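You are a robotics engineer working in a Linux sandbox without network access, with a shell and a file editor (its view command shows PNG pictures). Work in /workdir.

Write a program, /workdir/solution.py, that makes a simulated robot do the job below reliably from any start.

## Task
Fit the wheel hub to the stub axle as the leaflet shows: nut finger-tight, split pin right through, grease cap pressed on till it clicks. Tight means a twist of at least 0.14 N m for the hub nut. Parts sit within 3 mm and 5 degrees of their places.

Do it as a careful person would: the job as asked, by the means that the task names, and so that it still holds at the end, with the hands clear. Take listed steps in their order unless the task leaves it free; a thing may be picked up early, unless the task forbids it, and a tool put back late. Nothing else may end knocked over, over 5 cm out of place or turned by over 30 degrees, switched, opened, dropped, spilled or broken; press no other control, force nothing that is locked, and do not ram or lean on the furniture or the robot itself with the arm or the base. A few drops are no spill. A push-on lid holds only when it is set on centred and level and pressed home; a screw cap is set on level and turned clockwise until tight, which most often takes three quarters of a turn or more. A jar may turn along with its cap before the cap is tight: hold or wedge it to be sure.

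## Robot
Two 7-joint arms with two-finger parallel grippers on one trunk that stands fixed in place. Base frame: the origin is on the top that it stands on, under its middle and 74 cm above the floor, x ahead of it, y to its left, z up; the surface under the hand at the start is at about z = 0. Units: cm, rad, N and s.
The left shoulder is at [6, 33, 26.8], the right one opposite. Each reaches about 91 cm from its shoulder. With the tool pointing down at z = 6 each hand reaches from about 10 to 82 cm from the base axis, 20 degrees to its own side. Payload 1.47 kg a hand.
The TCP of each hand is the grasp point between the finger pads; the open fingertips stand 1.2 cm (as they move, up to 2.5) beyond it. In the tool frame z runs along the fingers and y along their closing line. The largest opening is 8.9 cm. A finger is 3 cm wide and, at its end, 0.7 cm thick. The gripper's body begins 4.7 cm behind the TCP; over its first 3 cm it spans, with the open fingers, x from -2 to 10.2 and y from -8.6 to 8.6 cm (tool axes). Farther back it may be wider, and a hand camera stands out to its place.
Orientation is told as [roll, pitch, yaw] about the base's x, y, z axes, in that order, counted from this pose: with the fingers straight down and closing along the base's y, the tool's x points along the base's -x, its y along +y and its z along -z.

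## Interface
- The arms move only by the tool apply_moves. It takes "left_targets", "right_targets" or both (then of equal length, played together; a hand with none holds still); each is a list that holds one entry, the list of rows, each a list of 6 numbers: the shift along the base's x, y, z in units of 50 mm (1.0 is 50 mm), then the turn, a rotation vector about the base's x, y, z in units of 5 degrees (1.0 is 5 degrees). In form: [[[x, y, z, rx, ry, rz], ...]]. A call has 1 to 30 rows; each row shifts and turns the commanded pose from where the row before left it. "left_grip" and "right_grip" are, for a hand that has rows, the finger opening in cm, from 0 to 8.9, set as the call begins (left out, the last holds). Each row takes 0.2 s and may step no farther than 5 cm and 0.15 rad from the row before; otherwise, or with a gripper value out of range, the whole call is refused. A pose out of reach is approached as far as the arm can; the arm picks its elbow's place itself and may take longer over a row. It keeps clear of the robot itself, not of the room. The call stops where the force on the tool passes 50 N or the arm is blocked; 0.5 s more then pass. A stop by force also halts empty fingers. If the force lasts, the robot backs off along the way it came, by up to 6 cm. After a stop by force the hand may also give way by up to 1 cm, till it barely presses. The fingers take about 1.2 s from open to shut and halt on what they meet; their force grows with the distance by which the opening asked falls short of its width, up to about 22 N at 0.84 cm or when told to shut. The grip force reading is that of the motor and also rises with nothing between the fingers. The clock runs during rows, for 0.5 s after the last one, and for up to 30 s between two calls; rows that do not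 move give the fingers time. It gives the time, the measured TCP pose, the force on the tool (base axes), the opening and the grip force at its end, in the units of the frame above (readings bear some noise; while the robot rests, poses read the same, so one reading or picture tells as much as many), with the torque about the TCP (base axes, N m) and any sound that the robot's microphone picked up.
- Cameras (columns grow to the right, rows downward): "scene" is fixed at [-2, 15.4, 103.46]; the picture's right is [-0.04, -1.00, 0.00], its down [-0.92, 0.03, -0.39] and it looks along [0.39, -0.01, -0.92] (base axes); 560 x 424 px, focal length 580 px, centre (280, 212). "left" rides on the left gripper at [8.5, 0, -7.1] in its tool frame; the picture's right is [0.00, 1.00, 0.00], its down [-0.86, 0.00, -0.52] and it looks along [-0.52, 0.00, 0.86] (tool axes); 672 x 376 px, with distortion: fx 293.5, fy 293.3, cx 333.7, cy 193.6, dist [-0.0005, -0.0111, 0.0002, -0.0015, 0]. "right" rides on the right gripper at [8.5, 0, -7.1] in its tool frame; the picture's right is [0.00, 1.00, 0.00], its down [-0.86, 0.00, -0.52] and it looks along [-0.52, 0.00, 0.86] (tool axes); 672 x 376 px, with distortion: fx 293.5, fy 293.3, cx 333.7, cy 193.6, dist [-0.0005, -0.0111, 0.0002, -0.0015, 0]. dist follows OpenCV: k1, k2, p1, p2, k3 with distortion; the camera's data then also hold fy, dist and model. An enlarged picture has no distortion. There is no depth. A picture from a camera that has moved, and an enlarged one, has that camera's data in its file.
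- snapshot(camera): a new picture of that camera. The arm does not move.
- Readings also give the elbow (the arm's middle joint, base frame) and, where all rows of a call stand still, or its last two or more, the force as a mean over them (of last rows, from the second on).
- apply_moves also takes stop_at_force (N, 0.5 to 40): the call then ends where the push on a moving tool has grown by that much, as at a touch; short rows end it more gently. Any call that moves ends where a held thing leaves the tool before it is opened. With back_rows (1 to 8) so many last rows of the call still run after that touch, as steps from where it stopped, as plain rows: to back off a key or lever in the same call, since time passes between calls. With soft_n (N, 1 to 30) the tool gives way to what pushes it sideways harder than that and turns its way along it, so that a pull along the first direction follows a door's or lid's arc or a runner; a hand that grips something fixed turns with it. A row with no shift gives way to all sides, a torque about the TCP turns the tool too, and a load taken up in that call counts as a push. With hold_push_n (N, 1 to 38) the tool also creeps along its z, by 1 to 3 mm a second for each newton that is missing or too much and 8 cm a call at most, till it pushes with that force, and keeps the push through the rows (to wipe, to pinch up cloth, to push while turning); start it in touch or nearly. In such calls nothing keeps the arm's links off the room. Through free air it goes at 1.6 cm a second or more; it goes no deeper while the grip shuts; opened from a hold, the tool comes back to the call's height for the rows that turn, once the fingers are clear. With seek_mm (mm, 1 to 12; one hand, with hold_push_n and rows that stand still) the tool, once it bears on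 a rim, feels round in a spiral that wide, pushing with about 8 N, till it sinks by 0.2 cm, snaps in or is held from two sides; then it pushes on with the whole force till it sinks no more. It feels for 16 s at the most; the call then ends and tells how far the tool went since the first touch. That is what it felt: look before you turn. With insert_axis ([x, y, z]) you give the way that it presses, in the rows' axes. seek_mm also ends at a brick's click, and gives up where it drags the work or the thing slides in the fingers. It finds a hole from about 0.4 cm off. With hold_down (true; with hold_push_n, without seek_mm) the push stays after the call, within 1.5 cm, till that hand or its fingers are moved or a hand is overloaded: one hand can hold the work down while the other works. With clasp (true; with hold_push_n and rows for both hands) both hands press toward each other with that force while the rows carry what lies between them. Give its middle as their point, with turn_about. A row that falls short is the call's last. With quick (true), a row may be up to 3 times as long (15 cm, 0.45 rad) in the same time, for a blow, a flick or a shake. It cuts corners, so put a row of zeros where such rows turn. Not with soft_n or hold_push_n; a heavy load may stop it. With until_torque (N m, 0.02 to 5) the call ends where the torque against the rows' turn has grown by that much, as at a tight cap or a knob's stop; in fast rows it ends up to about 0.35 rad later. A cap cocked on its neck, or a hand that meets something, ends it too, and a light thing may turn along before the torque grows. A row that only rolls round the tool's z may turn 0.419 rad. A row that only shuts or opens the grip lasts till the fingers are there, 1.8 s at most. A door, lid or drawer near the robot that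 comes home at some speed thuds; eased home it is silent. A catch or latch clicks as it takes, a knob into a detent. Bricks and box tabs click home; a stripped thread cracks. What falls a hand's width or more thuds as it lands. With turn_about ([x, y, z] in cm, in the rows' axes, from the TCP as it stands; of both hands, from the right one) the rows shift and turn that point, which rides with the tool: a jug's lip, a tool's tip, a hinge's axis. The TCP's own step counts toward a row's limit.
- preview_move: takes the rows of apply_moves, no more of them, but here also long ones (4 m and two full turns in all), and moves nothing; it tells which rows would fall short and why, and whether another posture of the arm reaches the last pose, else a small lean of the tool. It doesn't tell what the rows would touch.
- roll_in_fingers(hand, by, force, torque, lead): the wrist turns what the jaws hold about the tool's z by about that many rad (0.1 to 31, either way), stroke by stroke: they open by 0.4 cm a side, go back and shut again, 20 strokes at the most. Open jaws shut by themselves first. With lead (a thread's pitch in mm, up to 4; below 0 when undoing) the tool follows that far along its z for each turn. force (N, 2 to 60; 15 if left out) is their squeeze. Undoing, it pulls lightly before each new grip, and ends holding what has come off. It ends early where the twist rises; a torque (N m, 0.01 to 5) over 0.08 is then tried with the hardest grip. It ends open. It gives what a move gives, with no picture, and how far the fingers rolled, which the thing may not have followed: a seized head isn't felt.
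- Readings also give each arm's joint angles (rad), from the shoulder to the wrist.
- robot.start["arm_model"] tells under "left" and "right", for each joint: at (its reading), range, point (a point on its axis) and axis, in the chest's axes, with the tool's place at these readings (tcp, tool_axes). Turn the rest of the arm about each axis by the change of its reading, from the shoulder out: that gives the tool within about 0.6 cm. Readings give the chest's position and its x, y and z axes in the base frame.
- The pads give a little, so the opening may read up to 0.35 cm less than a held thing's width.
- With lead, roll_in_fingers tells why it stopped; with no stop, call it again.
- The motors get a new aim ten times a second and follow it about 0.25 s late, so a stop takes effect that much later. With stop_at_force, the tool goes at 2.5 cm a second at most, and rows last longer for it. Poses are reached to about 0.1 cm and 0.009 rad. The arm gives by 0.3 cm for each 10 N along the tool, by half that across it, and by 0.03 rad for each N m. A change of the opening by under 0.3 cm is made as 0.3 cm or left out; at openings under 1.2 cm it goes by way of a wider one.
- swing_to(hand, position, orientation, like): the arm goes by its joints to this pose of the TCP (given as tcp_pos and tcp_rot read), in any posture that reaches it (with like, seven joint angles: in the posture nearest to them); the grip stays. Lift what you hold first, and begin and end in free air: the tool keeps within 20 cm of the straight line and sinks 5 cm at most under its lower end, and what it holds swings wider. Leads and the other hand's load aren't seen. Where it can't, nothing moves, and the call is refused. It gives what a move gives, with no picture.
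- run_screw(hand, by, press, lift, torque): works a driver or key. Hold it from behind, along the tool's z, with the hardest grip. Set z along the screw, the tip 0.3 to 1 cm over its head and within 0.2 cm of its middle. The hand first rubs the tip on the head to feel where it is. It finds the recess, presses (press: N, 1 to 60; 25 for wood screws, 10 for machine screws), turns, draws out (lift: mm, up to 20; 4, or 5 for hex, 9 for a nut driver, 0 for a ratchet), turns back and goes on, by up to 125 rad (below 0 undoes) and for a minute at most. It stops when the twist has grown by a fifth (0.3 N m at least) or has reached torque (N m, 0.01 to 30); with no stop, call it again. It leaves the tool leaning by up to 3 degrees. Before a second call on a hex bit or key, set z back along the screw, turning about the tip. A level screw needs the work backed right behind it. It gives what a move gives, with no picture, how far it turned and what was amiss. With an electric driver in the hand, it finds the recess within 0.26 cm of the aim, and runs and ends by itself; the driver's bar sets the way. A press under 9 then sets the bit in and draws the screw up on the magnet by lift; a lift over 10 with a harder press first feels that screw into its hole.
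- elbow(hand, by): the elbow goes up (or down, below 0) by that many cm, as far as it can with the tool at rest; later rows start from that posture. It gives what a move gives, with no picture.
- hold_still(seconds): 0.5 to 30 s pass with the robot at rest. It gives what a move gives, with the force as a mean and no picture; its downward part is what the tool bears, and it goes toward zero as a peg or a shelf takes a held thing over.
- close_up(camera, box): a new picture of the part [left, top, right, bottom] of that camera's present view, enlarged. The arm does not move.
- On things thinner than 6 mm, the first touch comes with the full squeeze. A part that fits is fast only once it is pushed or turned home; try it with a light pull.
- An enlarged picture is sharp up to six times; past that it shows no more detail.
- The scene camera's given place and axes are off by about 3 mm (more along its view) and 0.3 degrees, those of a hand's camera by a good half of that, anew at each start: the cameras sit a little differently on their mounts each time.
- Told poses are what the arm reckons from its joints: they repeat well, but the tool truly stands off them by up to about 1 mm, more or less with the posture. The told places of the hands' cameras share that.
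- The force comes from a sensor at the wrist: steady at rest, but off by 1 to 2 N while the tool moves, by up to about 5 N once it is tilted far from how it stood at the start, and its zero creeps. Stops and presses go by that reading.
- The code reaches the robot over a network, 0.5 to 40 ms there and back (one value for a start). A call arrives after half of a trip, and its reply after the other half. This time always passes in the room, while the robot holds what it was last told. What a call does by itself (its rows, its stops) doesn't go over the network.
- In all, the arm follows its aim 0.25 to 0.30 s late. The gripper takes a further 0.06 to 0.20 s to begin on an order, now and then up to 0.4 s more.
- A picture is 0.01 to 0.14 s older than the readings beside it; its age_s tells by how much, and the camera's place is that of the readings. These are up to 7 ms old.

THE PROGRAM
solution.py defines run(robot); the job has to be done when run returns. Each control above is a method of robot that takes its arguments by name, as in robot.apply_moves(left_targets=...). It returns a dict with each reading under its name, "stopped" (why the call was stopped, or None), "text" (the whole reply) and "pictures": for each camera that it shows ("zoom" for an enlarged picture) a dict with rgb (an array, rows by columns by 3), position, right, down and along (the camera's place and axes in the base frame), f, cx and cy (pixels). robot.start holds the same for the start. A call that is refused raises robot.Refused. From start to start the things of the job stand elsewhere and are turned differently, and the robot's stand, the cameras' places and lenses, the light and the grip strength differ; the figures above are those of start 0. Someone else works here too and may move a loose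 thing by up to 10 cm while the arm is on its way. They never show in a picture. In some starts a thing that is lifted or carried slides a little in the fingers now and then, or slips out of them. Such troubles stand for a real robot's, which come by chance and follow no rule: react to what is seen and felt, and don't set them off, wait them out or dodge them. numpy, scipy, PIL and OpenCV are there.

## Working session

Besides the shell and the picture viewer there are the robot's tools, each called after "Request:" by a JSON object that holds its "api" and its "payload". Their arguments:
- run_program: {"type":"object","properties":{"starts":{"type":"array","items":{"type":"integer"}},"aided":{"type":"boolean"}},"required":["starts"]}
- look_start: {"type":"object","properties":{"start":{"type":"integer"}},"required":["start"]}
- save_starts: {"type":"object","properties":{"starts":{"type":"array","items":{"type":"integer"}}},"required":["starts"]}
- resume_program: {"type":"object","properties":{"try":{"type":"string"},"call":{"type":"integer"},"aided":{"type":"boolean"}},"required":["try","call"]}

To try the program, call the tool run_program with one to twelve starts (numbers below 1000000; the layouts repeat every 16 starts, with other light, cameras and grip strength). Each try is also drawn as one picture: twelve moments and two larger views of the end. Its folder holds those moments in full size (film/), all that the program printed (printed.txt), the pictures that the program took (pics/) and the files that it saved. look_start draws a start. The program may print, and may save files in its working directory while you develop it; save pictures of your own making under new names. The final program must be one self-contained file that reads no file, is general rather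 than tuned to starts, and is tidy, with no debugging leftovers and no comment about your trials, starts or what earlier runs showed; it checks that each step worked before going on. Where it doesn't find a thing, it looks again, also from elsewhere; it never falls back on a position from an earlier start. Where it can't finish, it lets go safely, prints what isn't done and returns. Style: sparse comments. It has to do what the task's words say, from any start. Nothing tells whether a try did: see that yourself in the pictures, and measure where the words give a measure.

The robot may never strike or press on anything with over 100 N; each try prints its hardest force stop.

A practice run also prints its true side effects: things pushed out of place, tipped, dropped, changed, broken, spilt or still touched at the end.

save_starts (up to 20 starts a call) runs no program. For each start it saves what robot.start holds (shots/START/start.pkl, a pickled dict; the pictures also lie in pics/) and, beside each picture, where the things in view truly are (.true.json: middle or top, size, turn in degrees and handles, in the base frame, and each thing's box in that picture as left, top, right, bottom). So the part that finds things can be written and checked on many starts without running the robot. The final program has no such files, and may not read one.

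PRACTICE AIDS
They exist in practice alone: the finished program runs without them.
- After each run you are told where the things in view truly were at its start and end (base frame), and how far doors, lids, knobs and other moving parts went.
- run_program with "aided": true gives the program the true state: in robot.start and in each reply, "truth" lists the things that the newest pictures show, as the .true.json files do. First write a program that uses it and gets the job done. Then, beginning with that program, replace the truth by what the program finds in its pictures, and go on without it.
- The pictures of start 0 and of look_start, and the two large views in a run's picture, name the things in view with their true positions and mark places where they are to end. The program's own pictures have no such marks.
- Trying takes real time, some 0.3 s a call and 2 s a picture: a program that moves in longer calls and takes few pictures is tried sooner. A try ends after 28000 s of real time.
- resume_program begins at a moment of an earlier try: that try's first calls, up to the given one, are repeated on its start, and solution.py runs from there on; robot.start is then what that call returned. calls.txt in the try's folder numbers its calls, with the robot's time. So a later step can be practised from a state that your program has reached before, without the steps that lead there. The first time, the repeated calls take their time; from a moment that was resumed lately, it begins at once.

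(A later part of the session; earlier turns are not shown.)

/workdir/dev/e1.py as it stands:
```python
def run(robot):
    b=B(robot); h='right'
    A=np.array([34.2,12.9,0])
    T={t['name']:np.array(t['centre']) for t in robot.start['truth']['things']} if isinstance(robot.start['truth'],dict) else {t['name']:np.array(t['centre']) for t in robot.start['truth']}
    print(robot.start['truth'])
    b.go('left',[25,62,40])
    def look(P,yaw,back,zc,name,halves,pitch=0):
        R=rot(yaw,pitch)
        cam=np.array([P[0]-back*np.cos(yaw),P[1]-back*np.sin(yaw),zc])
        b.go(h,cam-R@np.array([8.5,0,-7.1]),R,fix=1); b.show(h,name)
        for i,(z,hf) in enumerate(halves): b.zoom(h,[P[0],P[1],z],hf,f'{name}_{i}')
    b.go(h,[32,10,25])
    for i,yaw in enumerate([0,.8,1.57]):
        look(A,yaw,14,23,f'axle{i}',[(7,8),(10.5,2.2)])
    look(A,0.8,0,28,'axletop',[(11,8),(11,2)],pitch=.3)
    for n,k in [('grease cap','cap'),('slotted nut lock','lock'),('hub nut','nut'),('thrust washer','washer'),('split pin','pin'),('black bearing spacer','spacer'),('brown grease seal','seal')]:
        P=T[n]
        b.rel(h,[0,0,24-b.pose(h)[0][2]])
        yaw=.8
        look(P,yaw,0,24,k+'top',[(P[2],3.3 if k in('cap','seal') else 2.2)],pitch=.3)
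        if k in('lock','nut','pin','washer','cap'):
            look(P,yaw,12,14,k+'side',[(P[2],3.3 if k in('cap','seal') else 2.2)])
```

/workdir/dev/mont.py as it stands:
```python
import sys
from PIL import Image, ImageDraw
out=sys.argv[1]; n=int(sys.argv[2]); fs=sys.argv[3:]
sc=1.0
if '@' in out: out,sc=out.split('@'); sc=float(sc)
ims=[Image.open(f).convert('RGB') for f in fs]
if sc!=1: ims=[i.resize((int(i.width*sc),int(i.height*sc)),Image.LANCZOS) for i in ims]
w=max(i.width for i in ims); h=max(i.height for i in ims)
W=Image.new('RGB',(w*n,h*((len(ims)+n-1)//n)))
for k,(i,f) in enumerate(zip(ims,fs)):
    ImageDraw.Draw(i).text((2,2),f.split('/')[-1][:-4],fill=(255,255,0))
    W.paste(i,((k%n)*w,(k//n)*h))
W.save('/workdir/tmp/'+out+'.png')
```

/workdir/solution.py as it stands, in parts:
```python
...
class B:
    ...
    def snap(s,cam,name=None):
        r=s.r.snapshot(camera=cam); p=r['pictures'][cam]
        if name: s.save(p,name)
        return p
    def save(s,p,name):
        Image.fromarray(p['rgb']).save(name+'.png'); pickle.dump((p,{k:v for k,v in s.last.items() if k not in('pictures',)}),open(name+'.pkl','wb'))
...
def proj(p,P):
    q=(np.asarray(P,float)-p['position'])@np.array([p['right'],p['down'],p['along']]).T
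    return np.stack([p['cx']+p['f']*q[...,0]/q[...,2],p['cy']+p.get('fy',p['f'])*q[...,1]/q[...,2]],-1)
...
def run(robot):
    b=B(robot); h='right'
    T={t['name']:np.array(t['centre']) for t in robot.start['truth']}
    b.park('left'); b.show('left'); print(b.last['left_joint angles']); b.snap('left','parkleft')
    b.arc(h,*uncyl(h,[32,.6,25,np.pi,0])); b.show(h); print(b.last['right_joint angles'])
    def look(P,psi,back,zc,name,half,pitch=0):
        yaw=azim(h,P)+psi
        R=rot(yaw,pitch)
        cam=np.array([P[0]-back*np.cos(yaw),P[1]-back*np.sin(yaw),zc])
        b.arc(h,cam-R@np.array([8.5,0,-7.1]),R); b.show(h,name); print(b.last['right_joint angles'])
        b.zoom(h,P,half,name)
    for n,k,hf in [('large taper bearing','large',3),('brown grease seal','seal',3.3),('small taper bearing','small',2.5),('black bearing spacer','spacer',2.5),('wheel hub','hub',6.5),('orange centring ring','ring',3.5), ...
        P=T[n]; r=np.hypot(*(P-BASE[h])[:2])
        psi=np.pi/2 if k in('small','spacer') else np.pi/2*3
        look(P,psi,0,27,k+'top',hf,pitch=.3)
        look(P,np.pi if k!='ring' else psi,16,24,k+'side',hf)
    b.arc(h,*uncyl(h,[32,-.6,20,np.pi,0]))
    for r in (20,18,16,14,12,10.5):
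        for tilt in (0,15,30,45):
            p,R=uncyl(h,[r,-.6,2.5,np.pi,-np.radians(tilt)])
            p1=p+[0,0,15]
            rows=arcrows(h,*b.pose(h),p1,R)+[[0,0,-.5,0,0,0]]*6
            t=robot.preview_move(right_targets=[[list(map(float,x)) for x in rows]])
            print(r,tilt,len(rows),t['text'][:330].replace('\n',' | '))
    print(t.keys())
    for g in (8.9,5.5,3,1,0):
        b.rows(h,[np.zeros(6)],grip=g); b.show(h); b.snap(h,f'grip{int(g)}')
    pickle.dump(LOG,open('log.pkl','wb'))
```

```bash
cd /workdir; mkdir -p src; cat > src/a_geom.py <<'EOF'
"""Fits a wheel hub to a stub axle. Units: cm, rad, N."""
from dataclasses import dataclass, field

import cv2
import numpy as np
from scipy import ndimage
from scipy.optimize import least_squares
from scipy.spatial.transform import Rotation

PI = np.pi
UP = np.array([0.0, 0.0, 1.0])
TOOL_DOWN = np.diag([-1.0, 1.0, -1.0])


class Trouble(Exception):
    """A step did not work."""


# ---------------------------------------------------------------- geometry

def wrap(angle, period=2 * PI):
    return (angle + period / 2) % period - period / 2


def heading(angle):
    return np.array([np.cos(angle), np.sin(angle), 0.0])


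def bearing(vector):
    return float(np.arctan2(vector[1], vector[0]))


def flat(vector):
    return float(np.hypot(vector[0], vector[1]))


def at_height(point, z):
    return np.array([point[0], point[1], z], float)


def turned(vector):
    return Rotation.from_rotvec(vector).as_matrix()


def turn_between(start, end):
    return Rotation.from_matrix(end @ start.T).as_rotvec()


def tool_axes(yaw, lean=0.0):
    """Fingers down, the camera looking along yaw; a lean above 0 lowers the camera's side."""
    return turned(UP * yaw) @ turned([0.0, -lean, 0.0]) @ TOOL_DOWN


def yaw_and_lean(axes):
    yaw = bearing(axes[:, 1]) - PI / 2
    return yaw, float(np.arctan2(axes[:, 2] @ heading(yaw), -axes[2, 2]))


def tip_reach(opening):
    """How far the fingertips stand beyond the TCP."""
    return np.sqrt(5.5 ** 2 - (opening / 2 - 0.9) ** 2) - 3.0


EOF
cat > src/b_view.py <<'EOF'
# ---------------------------------------------------------------- pictures

class View:
    """A picture with its camera; offset is the known error of the camera's mount."""

    def __init__(self, picture, offset=np.zeros(6)):
        self.rgb = np.ascontiguousarray(picture["rgb"])
        self.told_place = np.array(picture["position"], float)
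        self.told_axes = np.array([picture["right"], picture["down"], picture["along"]], float).T
        self.focal = np.array([picture["f"], picture.get("fy", picture["f"])], float)
        self.middle = np.array([picture["cx"], picture["cy"]], float) - 0.5
        self.dist = picture.get("dist", np.zeros(5))
        self.size = np.array(self.rgb.shape[1::-1])
        self.smoothed = {}
        self.correct(offset)

    def correct(self, offset):
        self.place = self.told_place + self.told_axes @ offset[:3]
        self.axes = self.told_axes @ turned(offset[3:])

    def project(self, points):
        local = (np.asarray(points, float) - self.place) @ self.axes
        depth = np.maximum(local[..., 2], 1e-3)
        x, y = local[..., 0] / depth, local[..., 1] / depth
        if np.any(self.dist):
            k1, k2, p1, p2 = self.dist[:4]
            r2 = np.minimum(x * x + y * y, 3.0)
            gain = 1 + k1 * r2 + k2 * r2 * r2
            x, y = (x * gain + 2 * p1 * x * y + p2 * (r2 + 2 * x * x),
                    y * gain + 2 * p2 * x * y + p1 * (r2 + 2 * y * y))
        return np.stack([x, y], -1) * self.focal + self.middle

    def rays(self, pixels):
        xy = (np.asarray(pixels, float) - self.middle) / self.focal
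        return np.concatenate([xy, np.ones_like(xy[..., :1])], -1) @ self.axes.T

    def onto(self, pixels, z):
        rays = self.rays(pixels)
        return self.place + rays * (z - self.place[2]) / rays[..., 2:]

    def holds(self, pixels, margin=1):
        return ((pixels >= margin) & (pixels <= self.size - 1 - margin)).all(-1)

    def scale(self, point):
        """Pixels to a cm at that point."""
        return self.focal[0] / ((np.asarray(point) - self.place) @ self.axes[:, 2])

    def sample(self, pixels, blur=0.8):
        """Colours at the pixels, on a scale that weighs dark and bright edges alike."""
        blur = round(blur, 1)
        if blur not in self.smoothed:
            self.smoothed[blur] = cv2.GaussianBlur(np.sqrt(self.rgb.astype(np.float32) + 8), (0, 0), blur)
        grid = np.clip(pixels, -1e4, 1e4).reshape(-1, pixels.shape[-2], 2).astype(np.float32)
        values = cv2.remap(self.smoothed[blur], grid, None, cv2.INTER_LINEAR, borderMode=cv2.BORDER_REPLICATE)
        return values.reshape(pixels.shape[:-1] + (3,))


@dataclass
class Outline:
    """Points on a thing's edges in its own frame, each with the edge's direction."""
    points: np.ndarray
    tangents: np.ndarray

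    def placed(self, view, origin, axes=np.eye(3)):
        """Where the points show in the picture, and the edges' normals there."""
        points = origin + self.points @ axes.T
        pixels = view.project(points)
        along = view.project(points + 0.01 * self.tangents @ axes.T) - pixels
        along /= np.linalg.norm(along, axis=-1, keepdims=True) + 1e-9
        return pixels, along[..., ::-1] * [1, -1]

    def pick(self, keep):
        return Outline(self.points[keep], self.tangents[keep])

    def __add__(self, other):
        return Outline(np.vstack([self.points, other.points]), np.vstack([self.tangents, other.tangents]))


def circles(rims, facing=0.0, count=72):
    """rims: (radius, height, side); side 1 or -1 keeps the arc towards or away from the facing."""
    points, tangents = [], []
    for radius, z, side in rims:
        angles = np.linspace(0, 2 * PI, count, endpoint=False)
        angles = angles[side * np.cos(angles) >= 0.25 * abs(side)] + facing
        points.append(np.c_[radius * np.cos(angles), radius * np.sin(angles), np.full(len(angles), z)])
        tangents.append(np.c_[-np.sin(angles), np.cos(angles), np.zeros(len(angles))])
    return Outline(np.vstack(points), np.vstack(tangents))


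def segments(ends, step=0.1):
    points, tangents = [], []
    for a, b in np.asarray(ends, float):
        length = np.linalg.norm(b - a)
        share = np.linspace(0, 1, max(2, int(length / step) + 1))[:, None]
        points.append(a + share * (b - a))
        tangents.append(np.tile((b - a) / length, (len(share), 1)))
    return Outline(np.vstack(points), np.vstack(tangents))


def contrast(view, pixels, normals, width):
    """How much like an edge each point looks, from 0 to 1; width is in pixels."""
    step = view.sample(pixels + normals * width, width * 0.6) - view.sample(pixels - normals * width, width * 0.6)
    strength = np.linalg.norm(step, axis=-1) * view.holds(pixels)
    return strength / (strength + 1.2)


def search(view, outline, origins, width, axes=np.eye(3)):
    """The mean contrast along the outline for each of the origins."""
    origins = np.asarray(origins, float)
    normals = outline.placed(view, origins.mean(0), axes)[1]
    pixels = view.project(origins[:, None] + outline.points @ axes.T)
    return contrast(view, pixels, normals, max(0.8, width * view.scale(origins.mean(0)))).mean(1)


def lattice(centre, span, step, first=(1, 0, 0), second=(0, 1, 0)):
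    a, b = np.meshgrid(*(np.arange(-s, s + step / 2, step) for s in np.broadcast_to(span, 2)))
    return centre + np.outer(a, first) + np.outer(b, second)


def edges_near(view, pixels, normals, reach):
    """For each point the edge nearest to it along its normal, and that edge's weight."""
    offsets = np.arange(-np.ceil(2 * reach) - 1.5, np.ceil(2 * reach) + 1.75, 0.5)
    line = pixels[:, None] + normals[:, None] * offsets[:, None]
    beside = normals[:, None, ::-1] * [1.5, -1.5]
    colours = (view.sample(line - beside) + view.sample(line) + view.sample(line + beside)) / 3
    slope = np.linalg.norm(colours[:, 2:] - colours[:, :-2], axis=-1)
    left, middle, right = slope[:, :-2], slope[:, 1:-1], slope[:, 2:]
    offsets = offsets[2:-2]
    worth = ((middle >= left) & (middle > right)) * middle / (middle + 0.5) * np.exp(-0.5 * (offsets / reach) ** 2)
    best = worth.argmax(1)
    left, middle, right = (v[np.arange(len(best)), best] for v in (left, middle, right))
    shift = offsets[best] + 0.25 * (left - right) / np.minimum(left - 2 * middle + right, -1e-6)
    weight = np.clip((middle - 0.07) / 0.3, 0, 1) * (worth.max(1) > 0) * view.holds(pixels, 3)
    return pixels + normals * np.where(weight > 0, shift, 0)[:, None], weight


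def fit(view, outline, pose, spread, reaches=(0.12, 0.06, 0.03, 0.02)):
    """Fits pose(values) -> (origin, axes) to the picture's edges; spread is how far each value may stray from 0.

    Gives the values and the share of the outline that lies on an edge."""
    values = np.zeros(len(spread))
    for reach in reaches:
        scale = view.scale(pose(values)[0])
        reach = max(reach * scale, 1.0)
        pixels, normals = outline.placed(view, *pose(values))
        found, weight = edges_near(view, pixels, normals, reach)

        def misses(v):
            origin, axes = pose(v)
            return ((view.project(origin + outline.points @ axes.T) - found) * normals).sum(1) / (0.5 * reach)

        for _ in range(4):
            miss = misses(values)
            slopes = np.array([(misses(values + d) - miss) / 1e-4 for d in np.eye(len(values)) * 1e-4]).T
            trust = 0.15 * weight / (1 + miss ** 2)
            normal = slopes.T @ (slopes * trust[:, None]) + np.diag(1 / np.square(spread))
            values = values - np.linalg.solve(normal, slopes.T @ (trust * miss) + values / np.square(spread))
    return values, float(np.mean(weight * (np.abs(misses(values)) < 2)))


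EOF
cat > src/c_parts.py <<'EOF'
# ---------------------------------------------------------------- the parts

@dataclass
class Kind:
    name: str
    radius: float
    height: float
    rims: list
    width: float
    tips: float
    seat: float


def bevelled(inner, outer, z):
    """The edges of a flat ring-shaped face with bevels on both sides."""
    return [(inner, z, 0), (outer, z, 0), (inner - 0.05, z - 0.05, -1), (outer + 0.045, z - 0.045, 1)]


SEAL = Kind("grease seal", 2.8, 0.7, bevelled(2.2, 2.75, 0.7) + [(2.8, 0.03, 1), (2.14, 0.03, -1)], 5.6, 0.12, 4.1)
LARGE = Kind("large bearing", 2.45, 1.5, bevelled(1.42, 2.02, 1.5) + [(1.67, 1.5, 0)], 4.9, 0.12, 4.8)
SPACER = Kind("bearing spacer", 1.72, 2.3, bevelled(1.43, 1.67, 2.3) + [(1.71, 0.03, 1)], 3.4, 0.9, 6.3)
HUB = Kind("wheel hub", 5.8, 5.4, [(2.06, 5.4, 0), (2.49, 5.4, 0), (2.58, 5.3, 1), (5.68, 3.15, 0)], 5.16, 3.6, 4.8)
SMALL = Kind("small bearing", 2.05, 1.4, bevelled(1.02, 1.94, 1.4) + [(1.56, 1.4, 0)], 4.0, 0.8, 8.6)
WASHER = Kind("thrust washer", 1.8, 0.5, bevelled(0.9, 1.75, 0.5), 3.6, 0.08, 10.0)
NUT = Kind("hub nut", 1.4, 1.0, [(0.83, 1.0, 0)], 2.4, 0.25, 10.5)
LOCK = Kind("nut lock", 1.66, 1.7, [(0.88, 0.87, 0), (1.59, 0.87, 0), (1.65, 0.03, 1)], 3.3, 0.15, 10.9)
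RING = Kind("centring ring", 2.95, 1.0, bevelled(2.68, 2.9, 1.0) + [(2.95, 0.03, 1)], 5.9, 0.2, 8.0)
CAP = Kind("grease cap", 2.8, 3.9, [(2.08, 3.9, 0), (2.4, 3.56, 1), (2.78, 0.85, 1)], 4.8, 1.8, 9.4)

AXLE_TOP = 13.0
AXLE_RIMS = [(0.715, AXLE_TOP, 0), (2.04, 4.8, 1), (2.1, 4.12, 1)]


def locate(view, rims, guess, span=1.2):
    """The foot of an upright round thing near the guess, and how well it fits."""
    facing = bearing(view.place - guess)
    coarse = circles(rims, facing, 36)
    for reach, step in ((span, 0.12), (0.15, 0.04)):
        origins = lattice(guess, reach, step)
        guess = origins[search(view, coarse, origins, step * 0.6).argmax()]
    shift, quality = fit(view, circles(rims, facing), lambda v: (guess + v, np.eye(3)), [1, 1, 0.03], (0.05, 0.03, 0.02))
    return guess + shift, quality


EOF
cat > dev/x1.py <<'EOF'
import pickle
from PIL import Image
BASE={'left':np.array([6,33.,0]),'right':np.array([6,-33.,0])}
class X:
    def __init__(s,robot,h):
        s.r=robot; s.last=robot.start; s.h=h; s.off=np.zeros(6); s.n=0
    def pose(s,h=None):
        h=h or s.h
        return np.array(s.last[h+'_tcp_pos']),Rotation.from_euler('xyz',s.last[h+'_tcp_rot']).as_matrix()@TOOL_DOWN
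    def rows(s,rows,grip=None,h=None,**k):
        h=h or s.h
        a={h+'_targets':[[list(map(float,r)) for r in rows]]}
        if grip is not None: a[h+'_grip']=float(grip)
        s.last=s.r.apply_moves(**a,**k); return s.last
    def go(s,p=None,R=None,grip=None,step=3.,fix=0,still=0,h=None,**k):
        p0,Ra=s.pose(h)
        d=np.zeros(3) if p is None else np.array(p)-p0
        w=np.zeros(3) if R is None else turn_between(Ra,R)
        n=int(max(1,np.ceil(np.linalg.norm(d)/step),np.ceil(np.linalg.norm(w)/.14)))
        rows=[np.r_[d/5/n,w/np.radians(5)/n]]*n+[np.zeros(6)]*still
        while rows:
            r=s.rows(rows[:30],grip,h=h,**k); rows=rows[30:]
            if r['stopped']: return r
        for i in range(fix):
            p0,Ra=s.pose(h)
            if np.linalg.norm(p0-p)<.025 and (R is None or np.linalg.norm(turn_between(Ra,R))<.004): break
            r=s.go(p,R,h=h)
        return r
    def rel(s,d,**k): return s.go(s.pose()[0]+np.array(d),**k)
    def grip(s,g): return s.rows([np.zeros(6)],g)
    def ideal(s,p,R):
        h=s.h; yaw,lean=yaw_and_lean(R); w=p-24.7*R[:,2]-BASE[h]; az=bearing(w); r=flat(w)-7.6; z=w[2]-26.8
        a,b=np.hypot(29.3,5.25),np.hypot(34.25,7.75); d=min(np.hypot(r,z),a+b-.1)
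        q2=np.arctan2(r,z)-np.arccos((a*a+d*d-b*b)/(2*a*d))-np.arctan2(5.25,29.3)
        q4=np.arccos((a*a+b*b-d*d)/(2*a*b))-np.arctan2(5.25,29.3)-np.arctan2(7.75,34.25)
        q=np.array([az,q2,0,np.pi-q4,0,q4-q2,wrap(az-yaw-np.pi)])
        return q*([-1,1,-1,1,-1,1,-1] if h=='left' else 1)
    def swing(s,p,R,fix=1):
        q=s.ideal(np.array(p,float),R); t=s.last['time_s']
        s.last=s.r.swing_to(hand=s.h,position=list(map(float,p)),orientation=list(map(float,Rotation.from_matrix(R@TOOL_DOWN).as_euler('xyz'))),like=list(map(float,q)))
        print('   swing',round(s.last['time_s']-t,1),'s err',np.round(s.pose()[0]-p,2),np.round(np.array(s.last[s.h+'_joint angles'])-q,2).tolist())
        if fix: s.go(p,R,fix=fix-1)
    def show(s,tag=''):
        r=s.last; h=s.h
        print(tag,r['time_s'],'p',r[h+'_tcp_pos'],'r',r[h+'_tcp_rot'],'F',r[h+'_ft_force'],'M',r[h+'_moment'],'o',r[h+'_opening'],r[h+'_finger_force'])
        for l in r['text'].split('\n'):
            if not l.startswith(('time_s','left_','right_','chest','right joints','left joints','truth','stops so','hardest')): print('      |',l[:300])
    def truth(s,*names):
        for t in s.last.get('truth',[]):
            if any(n in t['name'] for n in names): print('      T',t['name'],t['centre'],t['foot_top_z'],t['yaw'],t['tilt'],{k:v for k,v in t.items() if k not in('name','centre','foot_top_z','yaw','tilt','size','box')})
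    def zoom(s,P,half,name=None):
        p,R=s.pose(); c=p+R@[8.5,0,-7.1]; M=R@np.array([[0,1,0],[-.856,0,-.517],[-.517,0,.856]]).T
        q=M.T@(np.array(P)-c); u,v=333.7+293.5*q[0]/q[2],193.6+293.5*q[1]/q[2]
        hv=min(188,max(293.5*half/q[2],31.4)); hu=hv*672/376; u=np.clip(u,hu,672-hu); v=np.clip(v,hv,376-hv)
        s.last=r=s.r.close_up(camera=s.h,box=[int(round(b)) for b in [u-hu,v-hv,u+hu,v+hv]]) if True else None
        pic=r['pictures']['zoom']
        if name: Image.fromarray(pic['rgb']).save(name+'.png'); pickle.dump((pic,{k:v for k,v in r.items() if k!='pictures'}),open(name+'.pkl','wb'))
        return View(pic,s.off)
def calibrate(views,A):
    x=np.r_[np.zeros(6),A[:2],0]
    obs=[]
    for v in views:
        P,q=locate(v,AXLE_RIMS,A); o=circles(AXLE_RIMS,bearing(v.place-P)); px,n=o.placed(v,P); f,w=edges_near(v,px,n,2.5)
        obs.append((v,o,f,n,w)); print('   axle',np.round(P,3),round(q,2))
    def res(x):
        out=[x[:3]/.15,x[3:6]/.003,x[8:]/.07]
        for v,o,f,n,w in obs:
            v.correct(x[:6]); out.append(((v.project(o.points+x[6:])-f)*n).sum(1)*w/v.scale(x[6:]+[0,0,9])/.03*.3)
        return np.concatenate(out)
    x=least_squares(res,x,loss='soft_l1',f_scale=1,x_scale=[.1]*3+[.003]*3+[.1]*3).x; res(x)
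    for v in views: print('   after',np.round(locate(v,AXLE_RIMS,x[6:],.2)[0]-x[6:],3))
    print('cal',np.round(x,4)); return x[:6],x[6:]
EOF
cat > dev/e3.py <<'EOF'
def run(robot):
    h='right'; b=X(robot,h)
    T={t['name']:t for t in robot.start['truth']}
    p,R=b.pose('left'); d=p-BASE['left']; b.go(BASE['left']+heading(bearing(d))*25+UP*60,h='left')
    v=View(robot.start['pictures']['scene']); A=at_height(v.onto([240,202],13),0); print(A)
    az=bearing(A-BASE[h]); wy=np.radians(T['leaflet']['yaw'])
    views=[]
    for k,(psi,z) in enumerate([(.5,18),(.5,23),(1,18),(1.5,18),(1.5,23),(1.8,18)]):
        R=tool_axes(az+psi*PI)
        (b.swing if k==0 else b.go)(at_height(A,z)+R[:,0]*(-1.5),R); b.show('cal'); views.append(b.zoom(A+UP*9,4.5,f'cal{k}'))
        if k==0: A=locate(views[0],AXLE_RIMS,A,2)[0]
    b.off,A=calibrate(views,A)
    pickle.dump((b.off,A),open('cal.pkl','wb'))
    ya=wy+PI
    def pick(K,name,z0=0,yaw=None):
        P=at_height(T[name]['centre'],z0); yaw=bearing(P-BASE[h])+PI if yaw is None else yaw; R=tool_axes(yaw)
        b.swing(at_height(P,20),R,fix=0); b.go(at_height(P,z0+K.height+7),R,grip=min(8.9,K.width+1.6))
        P,q=locate(b.zoom(P+UP*K.height,K.radius+.8,K.name[:6]+'_look'),K.rims,P); print(name,np.round(P,3),round(q,2),T[name]['centre'])
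        G=P+UP*(K.tips+tip_reach(K.width))
        b.go(G+UP*1,R); b.go(G,R,fix=2); b.show('at'); print('    err',np.round(b.pose()[0]-G,3))
        b.grip(0); b.show('gripped'); p,R=b.pose(); rel=R.T@(P-p)
        b.zoom(P+UP*K.height,K.radius+.8,K.name[:6]+'_grip')
        b.go(at_height(P,19)); b.show('lifted')
        return rel
    def put(K,name,rel,lowest):
        R=tool_axes(ya); 
        b.swing(at_height(A,21)-R@rel*[1,1,0],R,fix=0)
        b.go(at_height(A,13.6)-R@rel,R,fix=3); b.show('over'); print('    err',np.round(b.pose()[0]+b.pose()[1]@rel-A,3))
        b.zoom(A+UP*(13.6+K.height*.6),K.radius+.8,K.name[:6]+'_over'); b.truth(name)
        b.go(at_height(A,lowest)-R@rel,R,step=.4,stop_at_force=6); b.show('down'); print('    foot',np.round(b.pose()[0]+b.pose()[1]@rel-A,3))
        b.zoom(A+UP*(lowest+K.height*.6),K.radius+1.5,K.name[:6]+'_down'); b.truth(name)
        b.grip(min(8.9,K.width+.9)); b.show('open'); b.go(at_height(A,19),R); 
        b.zoom(A+UP*(K.seat+K.height),K.radius+1,K.name[:6]+'_put'); b.truth(name)
    for K,name in [(SEAL,'brown grease seal'),(LARGE,'large taper bearing'),(SPACER,'black bearing spacer'),(HUB,'wheel hub'),(SMALL,'small taper bearing'),(WASHER,'thrust washer')]:
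        yaw=None
        if K is HUB: yaw=np.radians(T[name]['yaw']); a=bearing(np.array(T[name]['centre'])-BASE[h])+PI; yaw=a+wrap(yaw-a,PI/2)
        if K is WASHER: yaw=np.radians(T[name]['yaw'])+PI/2*3+ (0)
        if K is LARGE: yaw=wy+PI/2*3
        rel=pick(K,name,1.3 if K is WASHER else 0,yaw); put(K,name,rel,K.seat-.5)
EOF
cat src/a_geom.py src/b_view.py src/c_parts.py dev/x1.py dev/e3.py > solution.py; python3 - <<'EOF'
import sys; sys.path.insert(0,'/workdir')
from solution import *
import time
a='runs/003_start0/';b='runs/007_start13/'
for n,K,z in [(b+'largeside',LARGE,0),(b+'sealside',SEAL,0),(b+'smallside',SMALL,0),(b+'spacerside',SPACER,0),(b+'hubside',HUB,0),(b+'ringside',RING,0),(b+'nutside',NUT,0),(a+'capside_0',CAP,0),(a+'lockside_0',LOCK,0),(a+'washertop_0',WASHER,1.3)]:
    v=View(pickle.load(open('/workdir/'+n+'.pkl','rb'))[0]); g=at_height(v.onto([336,189],z+K.height/2),z); t=time.time()
    print(n,locate(v,K.rims,g),round(time.time()-t,2))
for n in ('axle0_0','axle1_0','axle2_0','axletop_0'):
    v=View(pickle.load(open('/workdir/'+a+n+'.pkl','rb'))[0]); print(locate(v,AXLE_RIMS,np.array([34.5,12.2,0])))
EOF
```

```text
runs/007_start13/largeside (array([ 2.35996693e+01, -2.45564811e+01, -1.15079496e-02]), 0.9498288631439209) 0.03
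runs/007_start13/sealside (array([ 14.42841071, -14.0294645 ,   0.01761415]), 0.7690344452857971) 0.01
runs/007_start13/smallside (array([7.89073756e+00, 4.27456902e+00, 1.03212499e-04]), 0.933660626411438) 0.02
runs/007_start13/spacerside (array([ 1.68989060e+01,  1.25728669e+01, -1.42686934e-02]), 0.9604262709617615) 0.01
runs/007_start13/hubside (array([ 2.27624778e+01,  2.91583347e+00, -1.16643042e-02]), 0.8600580096244812) 0.01
runs/007_start13/ringside (array([ 6.19689829e+01, -2.79211264e+01,  7.69001421e-03]), 0.7130801677703857) 0.01
runs/007_start13/nutside (array([ 3.49801655e+01, -2.24183370e+01, -1.41963942e-02]), 1.0) 0.01
runs/003_start0/capside_0 (array([ 2.64385691e+01,  5.69401489e+00, -2.45552676e-02]), 0.5830907225608826) 0.01
runs/003_start0/lockside_0 (array([1.82295852e+01, 1.22884869e+01, 1.00411656e-03]), 0.8273103833198547) 0.01
runs/003_start0/washertop_0 (array([30.30899949, -6.4687004 ,  1.29007948]), 0.8359010815620422) 0.01
(array([ 3.41153295e+01,  1.28589467e+01, -1.13757160e-02]), 0.7359650135040283)
(array([ 3.40799634e+01,  1.29956320e+01, -1.52644341e-02]), 0.7477708458900452)
(array([ 3.39093278e+01,  1.30460613e+01, -1.58043393e-02]), 0.6810189485549927)
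(array([ 3.40737474e+01,  1.29498788e+01, -1.21498044e-02]), 1.0)
```

Request:
{"api": "run_program", "payload": {"starts": [6], "aided": true}}

```text
start 6: the program crashed; ended at 10 s after 4 calls; force stops 0; side effects: none; picture: runs/008_start6/film.png
truly, at the start (base frame, cm): brown grease seal middle [17.1, -1.2, 0.4], turned 71.0 degrees; large taper bearing middle [44.1, -20.9, 0.8], turned -22.0 degrees; black bearing spacer middle [25.9, -20.8, 1.1], turned 67.0 degrees; wheel hub middle [30.1, -6.7, 2.7], turned -142.0 degrees; small taper bearing middle [37.8, 0.9, 0.7], turned 130.0 degrees; thrust washer middle [64.8, -20.6, 1.5], turned -39.0 degrees; slotted nut lock middle [35.4, -38.2, 0.9], turned 5.0 degrees; split pin middle [69.6, -24.6, 1.5], turned -39.0 degrees; orange centring ring middle [58.0, -26.3, 0.5], turned -162.0 degrees; hub nut middle [36.7, -25.7, 0.5], turned -160.0 degrees; grease cap middle [48.8, -13.5, 1.9], turned -60.0 degrees; leaflet middle [54.7, 10.0, 13.3], turned -50.0 degrees; ribbed parts rest middle [67.4, -22.7, 0.7], turned -39.0 degrees
truly, at the end (base frame, cm): brown grease seal middle [17.1, -1.2, 0.4], turned 71.0 degrees; large taper bearing middle [44.1, -20.9, 0.8], turned -22.0 degrees; black bearing spacer middle [25.9, -20.8, 1.1], turned 67.0 degrees; wheel hub middle [30.1, -6.7, 2.7], turned -142.0 degrees; small taper bearing middle [37.8, 0.9, 0.7], turned 130.0 degrees; thrust washer middle [64.8, -20.6, 1.5], turned -39.0 degrees; slotted nut lock middle [35.4, -38.2, 0.9], turned 5.0 degrees; split pin middle [69.6, -24.6, 1.5], turned -39.0 degrees; orange centring ring middle [58.0, -26.3, 0.5], turned -162.0 degrees; hub nut middle [36.7, -25.7, 0.5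], turned -160.0 degrees; grease cap middle [48.8, -13.5, 1.9], turned -60.0 degrees; leaflet middle [54.7, 10.0, 13.3], turned -50.0 degrees; ribbed parts rest middle [67.4, -22.7, 0.7], turned -39.0 degrees
[ 35.76595629 -15.18740887   0.        ]
   swing 5.4 s err [-0.03 -0.02 -0.06] [0.01, 0.0, -0.0, 0.0, -0.0, 0.0, 0.01]
cal 9.5 p [34.99, -13.82, 18.05] r [-0.005, -0.002, 2.11] F [0.2, 0.0, 0.0] M [0.0, 0.03, -0.01] o 8.88 0.0
Traceback (most recent call last):
  File "solution.py", line 349, in run
    (b.swing if k==0 else b.go)(at_height(A,z)+R[:,0]*(-1.5),R); b.show('cal'); views.append(b.zoom(A+UP*9,4.5,f'cal{k}'))
    ~~~~~~~~~~~~~~~~~~~~~~~~~~~^^^^^^^^^^^^^^^^^^^^^^^^^^^^^^^^
  File "solution.py", line 283, in go
    p0,Ra=s.pose(h)
          ~~~~~~^^^
  File "solution.py", line 276, in pose
    return np.array(s.last[h+'_tcp_pos']),Rotation.from_euler('xyz',s.last[h+'_tcp_rot']).as_matrix()@TOOL_DOWN
                    ~~~~~~^^^^^^^^^^^^^^
KeyError: 'right_tcp_pos'
```

```bash
cd /workdir; python3 - <<'EOF'
s=open('dev/x1.py').read()
s=s.replace("s.last=r=s.r.close_up(camera=s.h,box=[int(round(b)) for b in [u-hu,v-hv,u+hu,v+hv]]) if True else None","s.last=r={**s.last,**s.r.close_up(camera=s.h,box=[int(round(b)) for b in [u-hu,v-hv,u+hu,v+hv]])}")
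open('dev/x1.py','w').write(s)
EOF
cat src/a_geom.py src/b_view.py src/c_parts.py dev/x1.py dev/e3.py > solution.py
```

```text
(no output)
```

Request:
{"api": "run_program", "payload": {"starts": [6], "aided": true}}

```text
start 6: the program ran to its end; ended at 157 s after 136 calls; force stops 2, the hardest at 63 N; side effects: none; picture: runs/009_start6/film.png
truly, at the start (base frame, cm): brown grease seal middle [17.1, -1.2, 0.4], turned 71.0 degrees; large taper bearing middle [44.1, -20.9, 0.8], turned -22.0 degrees; black bearing spacer middle [25.9, -20.8, 1.1], turned 67.0 degrees; wheel hub middle [30.1, -6.7, 2.7], turned -142.0 degrees; small taper bearing middle [37.8, 0.9, 0.7], turned 130.0 degrees; thrust washer middle [64.8, -20.6, 1.5], turned -39.0 degrees; slotted nut lock middle [35.4, -38.2, 0.9], turned 5.0 degrees; split pin middle [69.6, -24.6, 1.5], turned -39.0 degrees; orange centring ring middle [58.0, -26.3, 0.5], turned -162.0 degrees; hub nut middle [36.7, -25.7, 0.5], turned -160.0 degrees; grease cap middle [48.8, -13.5, 1.9], turned -60.0 degrees; leaflet middle [54.7, 10.0, 13.3], turned -50.0 degrees; ribbed parts rest middle [67.4, -22.7, 0.7], turned -39.0 degrees
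truly, at the end (base frame, cm): large taper bearing middle [44.1, -20.9, 0.8], turned -22.0 degrees; wheel hub middle [36.7, -15.6, 7.6], turned 123.0 degrees; small taper bearing middle [36.8, -15.6, 9.3], turned 28.0 degrees; thrust washer middle [36.8, -15.6, 10.2], turned -146.0 degrees; slotted nut lock middle [35.4, -38.2, 0.9], turned 5.0 degrees; split pin middle [69.6, -24.6, 1.5], turned -40.0 degrees; orange centring ring middle [58.0, -26.3, 0.5], turned -162.0 degrees; hub nut middle [36.7, -25.7, 0.5], turned -160.0 degrees; grease cap middle [48.8, -13.5, 1.9], turned -60.0 degrees; leaflet middle [54.7, 10.0, 13.3], turned -50.0 degrees; ribbed parts rest middle [67.4, -22.7, 0.7], turned -40.0 degrees
1] o 5.56 0.2
    err [ 0.003  0.015 -0.024]
gripped 122.9 p [37.99, 0.95, 3.24] r [0.0, 0.0, -2.325] F [0.4, -0.3, 0.3] M [0.04, 0.07, 0.01] o 4.04 27.1
lifted 124.8 p [37.91, 0.92, 19.04] r [0.0, 0.0, -2.325] F [0.8, 0.2, -0.8] M [0.0, 0.12, 0.02] o 4.04 27.5
   swing 2.3 s err [-0.04 -0.01 -0.05] [-0.03, 0.0, 0.03, -0.0, 0.0, 0.0, -0.0]
over 130.3 p [36.96, -15.48, 16.77] r [0.009, -0.002, 2.269] F [0.2, 0.0, -0.8] M [0.01, 0.03, 0.0] o 4.04 27.2
    err [ 0.028 -0.046 13.605]
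      T small taper bearing [36.8, -15.4, 14.3] [13.6, 15.1] 33.0 1 {}
down 133.3 p [36.97, -15.48, 13.06] r [0.0, -0.005, 2.269] F [0.1, -0.5, -0.5] M [0.05, 0.05, 0.0] o 4.04 27.5
      | stopped in row 12 (right hand): the force on the tool changed by as much as was asked; the commanded pose now lies on the row's line, as far along as the tool got
    foot [ 0.054 -0.02   9.895]
      T small taper bearing [36.8, -15.4, 10.6] [9.8, 11.5] 33.0 3 {}
open 134.4 p [36.97, -15.48, 13.05] r [0.0, -0.005, 2.269] F [0.3, -0.4, -0.2] M [0.06, 0.06, 0.01] o 4.92 0.1
      T small taper bearing [36.8, -15.6, 9.3] [8.5, 10.0] 28.0 1 {}
   swing 3.2 s err [0.06 0.05 0.08] [-0.02, 0.01, 0.02, -0.01, -0.01, 0.01, 0.01]
thrust washer [ 64.996 -20.698   1.341] 0.58 [64.8, -20.6, 1.5]
at 143.4 p [65.01, -20.71, 3.8] r [0.005, -0.005, -2.257] F [0.2, -0.4, -0.2] M [0.05, 0.05, -0.01] o 5.24 0.0
    err [ 0.014 -0.012 -0.046]
gripped 144.8 p [65.0, -20.68, 3.89] r [0.005, -0.005, -2.25] F [0.1, -0.3, -0.2] M [0.04, 0.04, 0.0] o 3.6 27.8
lifted 146.7 p [64.94, -20.71, 18.96] r [0.004, -0.005, -2.25] F [0.1, -0.2, -0.9] M [0.03, 0.03, 0.0] o 3.6 27.8
   swing 3.0 s err [-0.01 -0.   -0.01] [-0.02, 0.0, 0.02, -0.0, 0.01, -0.0, -0.01]
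over 153.0 p [36.92, -15.55, 16.14] r [0.0, 0.001, 2.274] F [0.4, -0.3, -0.6] M [0.05, 0.08, 0.01] o 3.6 28.3
    err [ 0.031 -0.104 13.601]
      T thrust washer [36.8, -15.5, 13.9] [13.7, 14.2] -140.0 1 {}
down 154.6 p [36.88, -15.58, 15.22] r [0.001, 0.001, 2.274] F [-0.2, -0.9, -0.4] M [0.04, 0.08, 0.0] o 3.6 27.7
      | stopped in row 5 (right hand): the force on the tool changed by as much as was asked; the commanded pose now lies on the row's line, as far along as the tool got
    foot [-1.1000e-02 -1.3600e-01  1.2681e+01]
      T thrust washer [36.8, -15.5, 13.0] [12.7, 13.3] -140.0 1 {}
open 155.9 p [36.93, -15.48, 15.2] r [0.001, 0.001, 2.274] F [0.3, -0.1, -0.1] M [0.03, 0.08, 0.01] o 4.44 0.1
      T thrust washer [36.8, -15.6, 10.2] [10.0, 10.5] -146.0 1 {}
```

```bash
cd /workdir; cat runs/009_start6/printed.txt | cut -c1-230 | sed 's/, /,/g'
```

```text
[ 35.76595629 -15.18740887   0.        ]
   swing 5.4 s err [-0.01  0.01  0.  ] [-0.03,-0.0,0.03,0.0,0.01,0.0,-0.01]
cal 9.5 p [34.98,-13.9,17.99] r [0.0,0.0,2.105] F [0.1,0.0,0.0] M [0.0,0.03,0.0] o 8.88 0.0
cal 10.7 p [36.05,-14.04,23.05] r [-0.002,0.0,2.116] F [0.3,0.1,-0.2] M [0.0,0.06,0.01] o 8.88 0.0
cal 13.8 p [35.58,-16.1,17.98] r [0.005,0.002,-2.606] F [0.1,0.5,0.4] M [-0.04,0.03,-0.01] o 8.88 0.1
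cal 16.9 p [37.6,-16.56,17.95] r [-0.003,-0.002,-1.028] F [0.2,0.0,0.0] M [0.01,0.04,0.0] o 8.88 0.0
cal 18.0 p [37.56,-16.57,23.08] r [0.002,-0.002,-1.038] F [0.4,0.0,-0.1] M [0.01,0.06,0.0] o 8.88 0.1
cal 20.1 p [38.35,-15.43,17.99] r [-0.007,0.005,-0.087] F [0.3,-0.2,0.0] M [0.03,0.05,0.0] o 8.88 0.1
   axle [ 36.785 -15.253  -0.041] 0.55
   axle [ 3.6808e+01 -1.5289e+01 -2.1000e-02] 0.51
   axle [ 3.6721e+01 -1.5557e+01 -3.2000e-02] 0.6
   axle [ 3.6946e+01 -1.5629e+01 -3.4000e-02] 0.49
   axle [ 3.6989e+01 -1.5620e+01 -3.1000e-02] 0.49
   axle [ 3.7050e+01 -1.5431e+01 -2.2000e-02] 0.5
   after [-0.006  0.011 -0.025]
   after [ 0.012  0.017 -0.03 ]
   after [ 0.004 -0.013  0.005]
   after [-0.009 -0.036 -0.029]
   after [ 0.018 -0.007 -0.025]
   after [ 0.019  0.008 -0.026]
cal [ 9.50000e-03 -1.62600e-01 -2.80200e-01 -1.80000e-03 -3.00000e-04
  5.00000e-04  3.68913e+01 -1.54422e+01 -1.01000e-02]
   swing 3.5 s err [ 0.02 -0.04  0.01] [-0.05,0.0,0.04,-0.0,0.02,0.0,-0.02]
brown grease seal [17.259 -1.06   0.035] 0.51 [17.1,-1.2,0.4]
at 28.6 p [17.27,-1.11,2.32] r [-0.007,0.004,-1.901] F [0.2,0.0,0.0] M [0.01,0.02,0.0] o 7.2 0.1
    err [ 0.011 -0.05   0.004]
gripped 30.6 p [17.41,-0.96,2.66] r [-0.002,0.003,-1.902] F [1.9,-1.9,9.9] M [-0.01,-0.03,-0.03] o 2.8 27.6
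lifted 32.6 p [17.03,-1.21,18.63] r [-0.005,-0.002,-1.902] F [0.5,0.0,-0.5] M [-0.01,0.09,0.0] o 2.76 27.6
   swing 2.4 s err [ 0.04 -0.01  0.04] [0.02,0.0,-0.02,-0.0,-0.01,0.01,0.01]
over 38.2 p [36.89,-15.59,16.23] r [0.0,0.002,2.269] F [0.2,0.0,-0.2] M [0.0,0.04,-0.01] o 2.76 27.7
    err [-0.014  0.032 13.615]
      T brown grease seal [36.7,-15.4,13.9] [13.5,14.3] -50.0 0 {}
down 43.4 p [36.9,-15.56,8.5] r [-0.002,0.002,2.269] F [0.5,-0.2,0.0] M [0.03,0.08,0.0] o 5.6 28.0
      | stopped in row 23 (right hand): the force on the tool changed by as much as was asked; the commanded pose now lies on the row's line,as far along as the tool got
    foot [-0.     0.065  5.885]
      T brown grease seal [36.7,-15.4,6.5] [6.1,6.9] -50.0 0 {}
open 44.7 p [36.9,-15.56,8.49] r [0.0,0.002,2.269] F [0.6,0.1,0.1] M [0.01,0.08,-0.01] o 6.48 0.2
      T brown grease seal [36.8,-15.6,4.6] [4.2,4.9] -46.0 0 {}
   swing 2.9 s err [0.02 0.01 0.  ] [0.05,0.0,-0.05,-0.0,-0.01,0.0,0.01]
large taper bearing [ 44.301 -20.899   0.099] 0.84 [44.1,-20.9,0.8]
at 52.8 p [44.51,-20.98,5.1] r [-0.051,0.012,-2.423] F [1.2,-1.4,-0.6] M [0.1,0.09,0.01] o 6.68 0.0
      | stopped in row 2 (right hand): the force on the tool passed its limit at 63 N (the readings are from after the stop); the commanded pose is now the measured one
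    err [ 0.209 -0.081  2.604]
gripped 54.5 p [44.44,-20.88,5.16] r [-0.04,0.014,-2.424] F [0.3,0.3,-0.2] M [-0.05,0.05,0.0] o 0.0 22.2
lifted 56.2 p [44.23,-20.95,18.97] r [-0.04,0.014,-2.424] F [0.2,0.2,-0.1] M [-0.03,0.05,0.0] o 0.0 22.0
   swing 2.9 s err [-0.03  0.01 -0.01] [-0.02,-0.0,0.02,0.0,0.01,-0.0,-0.01]
over 62.1 p [37.12,-15.49,18.65] r [0.0,0.002,2.271] F [0.3,-0.2,-0.2] M [0.03,0.06,0.0] o 0.0 22.0
    err [1.8000e-02 8.0000e-03 1.3602e+01]
      T large taper bearing [44.1,-20.9,0.8] [0.0,1.5] -22.0 0 {}
down 64.8 p [37.16,-15.52,15.6] r [0.0,0.002,2.271] F [0.7,0.3,0.4] M [-0.03,0.09,0.0] o 0.0 21.7
      | stopped in row 10 (right hand): the force on the tool changed by as much as was asked; the commanded pose now lies on the row's line,as far along as the tool got
    foot [ 0.058 -0.022 10.552]
      T large taper bearing [44.1,-20.9,0.8] [0.0,1.5] -22.0 0 {}
open 66.7 p [37.12,-15.61,15.54] r [-0.002,0.002,2.271] F [0.5,-0.1,0.2] M [0.01,0.08,0.01] o 5.8 0.0
      T large taper bearing [44.1,-20.9,0.8] [0.0,1.5] -22.0 0 {}
   swing 2.5 s err [-0.01  0.   -0.06] [-0.01,-0.0,0.01,0.0,0.01,-0.0,-0.01]
black bearing spacer [ 2.6090e+01 -2.0669e+01  1.7000e-02] 0.89 [25.9,-20.8,1.1]
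at 74.8 p [26.09,-20.6,3.4] r [-0.004,0.0,-2.59] F [0.4,-0.2,-0.2] M [0.03,0.06,0.0] o 5.0 0.1
    err [0.    0.069 0.041]
gripped 76.8 p [26.09,-20.6,3.4] r [-0.004,0.0,-2.59] F [0.2,0.2,0.2] M [0.02,0.06,0.01] o 3.4 28.3
lifted 78.7 p [26.03,-20.69,19.01] r [-0.006,-0.002,-2.59] F [0.1,0.1,-0.7] M [-0.02,0.02,0.0] o 3.4 27.8
   swing 2.3 s err [ 0.05 -0.06  0.04] [-0.02,0.0,0.02,-0.0,0.01,0.0,-0.01]
over 84.2 p [37.01,-15.42,17.04] r [0.003,-0.004,2.264] F [0.3,-0.4,-0.4] M [0.05,0.06,0.0] o 3.4 28.4
    err [2.3000e-02 8.0000e-03 1.3668e+01]
      T black bearing spacer [36.8,-15.3,14.7] [13.6,15.9] -15.0 1 {}
down 88.1 p [36.97,-15.5,11.68] r [0.002,0.004,2.262] F [-0.1,-1.6,0.3] M [-0.04,0.09,0.0] o 3.4 28.3
      | stopped in row 16 (right hand): the force on the tool changed by as much as was asked; the commanded pose now lies on the row's line,as far along as the tool got
    foot [ 3.000e-03 -9.000e-02  8.308e+00]
      T black bearing spacer [36.8,-15.4,9.4] [8.1,10.6] -15.0 3 {}
open 89.2 p [37.0,-15.38,11.71] r [0.002,0.004,2.271] F [0.2,-0.2,0.0] M [0.02,0.04,0.0] o 4.32 0.1
      T black bearing spacer [36.8,-15.5,6.1] [5.0,7.3] -23.0 0 {}
   swing 2.3 s err [0.   0.04 0.02] [-0.04,0.0,0.04,-0.0,0.01,0.0,-0.0]
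wheel hub [30.337 -6.54   0.066] 0.87 [30.1,-6.7,2.7]
at 95.6 p [30.33,-6.55,5.91] r [-0.002,0.0,-2.478] F [0.4,-0.1,-0.2] M [0.0,0.07,0.0] o 6.72 0.1
    err [-0.007 -0.01   0.007]
gripped 97.5 p [30.35,-6.54,5.92] r [-0.002,0.0,-2.478] F [0.7,0.0,2.1] M [-0.12,-0.04,-0.07] o 5.2 27.4
lifted 100.1 p [30.37,-6.45,19.07] r [-0.003,0.0,-2.478] F [0.6,-0.2,-9.0] M [0.04,0.08,0.01] o 5.2 27.4
   swing 2.2 s err [0.05 0.03 0.03] [-0.03,0.0,0.03,-0.0,0.01,0.0,-0.01]
over 106.2 p [36.88,-15.41,19.46] r [0.002,0.0,2.271] F [0.1,0.0,-8.8] M [-0.01,0.0,0.0] o 5.2 27.7
    err [-0.03   0.03  13.616]
      T wheel hub [36.7,-15.2,16.2] [13.4,19.1] 130.0 1 {}
down 111.3 p [36.85,-15.39,11.78] r [0.002,0.0,2.271] F [0.6,-0.3,-8.7] M [0.04,0.09,0.01] o 5.2 27.8
      | stopped in row 22 (right hand): the force on the tool changed by as much as was asked; the commanded pose now lies on the row's line,as far along as the tool got
    foot [-0.06   0.05   5.936]
      T wheel hub [36.7,-15.3,8.6] [5.6,11.5] 130.0 2 {}
open 112.6 p [36.88,-15.38,11.82] r [-0.007,-0.003,2.271] F [0.2,0.0,-0.1] M [0.0,0.04,0.02] o 6.08 0.0
      T wheel hub [36.7,-15.6,7.6] [4.9,10.3] 123.0 0 {}
   swing 2.5 s err [-0.06  0.04  0.01] [-0.12,-0.0,0.12,0.0,-0.0,-0.0,0.0]
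small taper bearing [37.987  0.935  0.065] 0.78 [37.8,0.9,0.7]
at 121.0 p [37.99,0.95,3.23] r [0.0,0.0,-2.325] F [0.4,-0.2,0.1] M [0.03,0.08,0.01] o 5.56 0.2
    err [ 0.003  0.015 -0.024]
gripped 122.9 p [37.99,0.95,3.24] r [0.0,0.0,-2.325] F [0.4,-0.3,0.3] M [0.04,0.07,0.01] o 4.04 27.1
lifted 124.8 p [37.91,0.92,19.04] r [0.0,0.0,-2.325] F [0.8,0.2,-0.8] M [0.0,0.12,0.02] o 4.04 27.5
   swing 2.3 s err [-0.04 -0.01 -0.05] [-0.03,0.0,0.03,-0.0,0.0,0.0,-0.0]
over 130.3 p [36.96,-15.48,16.77] r [0.009,-0.002,2.269] F [0.2,0.0,-0.8] M [0.01,0.03,0.0] o 4.04 27.2
    err [ 0.028 -0.046 13.605]
      T small taper bearing [36.8,-15.4,14.3] [13.6,15.1] 33.0 1 {}
down 133.3 p [36.97,-15.48,13.06] r [0.0,-0.005,2.269] F [0.1,-0.5,-0.5] M [0.05,0.05,0.0] o 4.04 27.5
      | stopped in row 12 (right hand): the force on the tool changed by as much as was asked; the commanded pose now lies on the row's line,as far along as the tool got
    foot [ 0.054 -0.02   9.895]
      T small taper bearing [36.8,-15.4,10.6] [9.8,11.5] 33.0 3 {}
open 134.4 p [36.97,-15.48,13.05] r [0.0,-0.005,2.269] F [0.3,-0.4,-0.2] M [0.06,0.06,0.01] o 4.92 0.1
      T small taper bearing [36.8,-15.6,9.3] [8.5,10.0] 28.0 1 {}
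   swing 3.2 s err [0.06 0.05 0.08] [-0.02,0.01,0.02,-0.01,-0.01,0.01,0.01]
thrust washer [ 64.996 -20.698   1.341] 0.58 [64.8,-20.6,1.5]
at 143.4 p [65.01,-20.71,3.8] r [0.005,-0.005,-2.257] F [0.2,-0.4,-0.2] M [0.05,0.05,-0.01] o 5.24 0.0
    err [ 0.014 -0.012 -0.046]
gripped 144.8 p [65.0,-20.68,3.89] r [0.005,-0.005,-2.25] F [0.1,-0.3,-0.2] M [0.04,0.04,0.0] o 3.6 27.8
lifted 146.7 p [64.94,-20.71,18.96] r [0.004,-0.005,-2.25] F [0.1,-0.2,-0.9] M [0.03,0.03,0.0] o 3.6 27.8
   swing 3.0 s err [-0.01 -0.   -0.01] [-0.02,0.0,0.02,-0.0,0.01,-0.0,-0.01]
over 153.0 p [36.92,-15.55,16.14] r [0.0,0.001,2.274] F [0.4,-0.3,-0.6] M [0.05,0.08,0.01] o 3.6 28.3
    err [ 0.031 -0.104 13.601]
      T thrust washer [36.8,-15.5,13.9] [13.7,14.2] -140.0 1 {}
down 154.6 p [36.88,-15.58,15.22] r [0.001,0.001,2.274] F [-0.2,-0.9,-0.4] M [0.04,0.08,0.0] o 3.6 27.7
      | stopped in row 5 (right hand): the force on the tool changed by as much as was asked; the commanded pose now lies on the row's line,as far along as the tool got
    foot [-1.1000e-02 -1.3600e-01  1.2681e+01]
      T thrust washer [36.8,-15.5,13.0] [12.7,13.3] -140.0 1 {}
open 155.9 p [36.93,-15.48,15.2] r [0.001,0.001,2.274] F [0.3,-0.1,-0.1] M [0.03,0.08,0.01] o 4.44 0.1
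      T thrust washer [36.8,-15.6,10.2] [10.0,10.5] -146.0 1 {}
```

```bash
cd /workdir/runs/009_start6; python3 ../../dev/mont.py a@0.7 3 cal0.png grease_over.png grease_put.png bearin_over.png wheel\ _over.png wheel\ _put.png small\ _over.png small\ _down.png small\ _put.png thrust_grip.png thrust_over.png thrust_put.png
```

```text
(no output)
```

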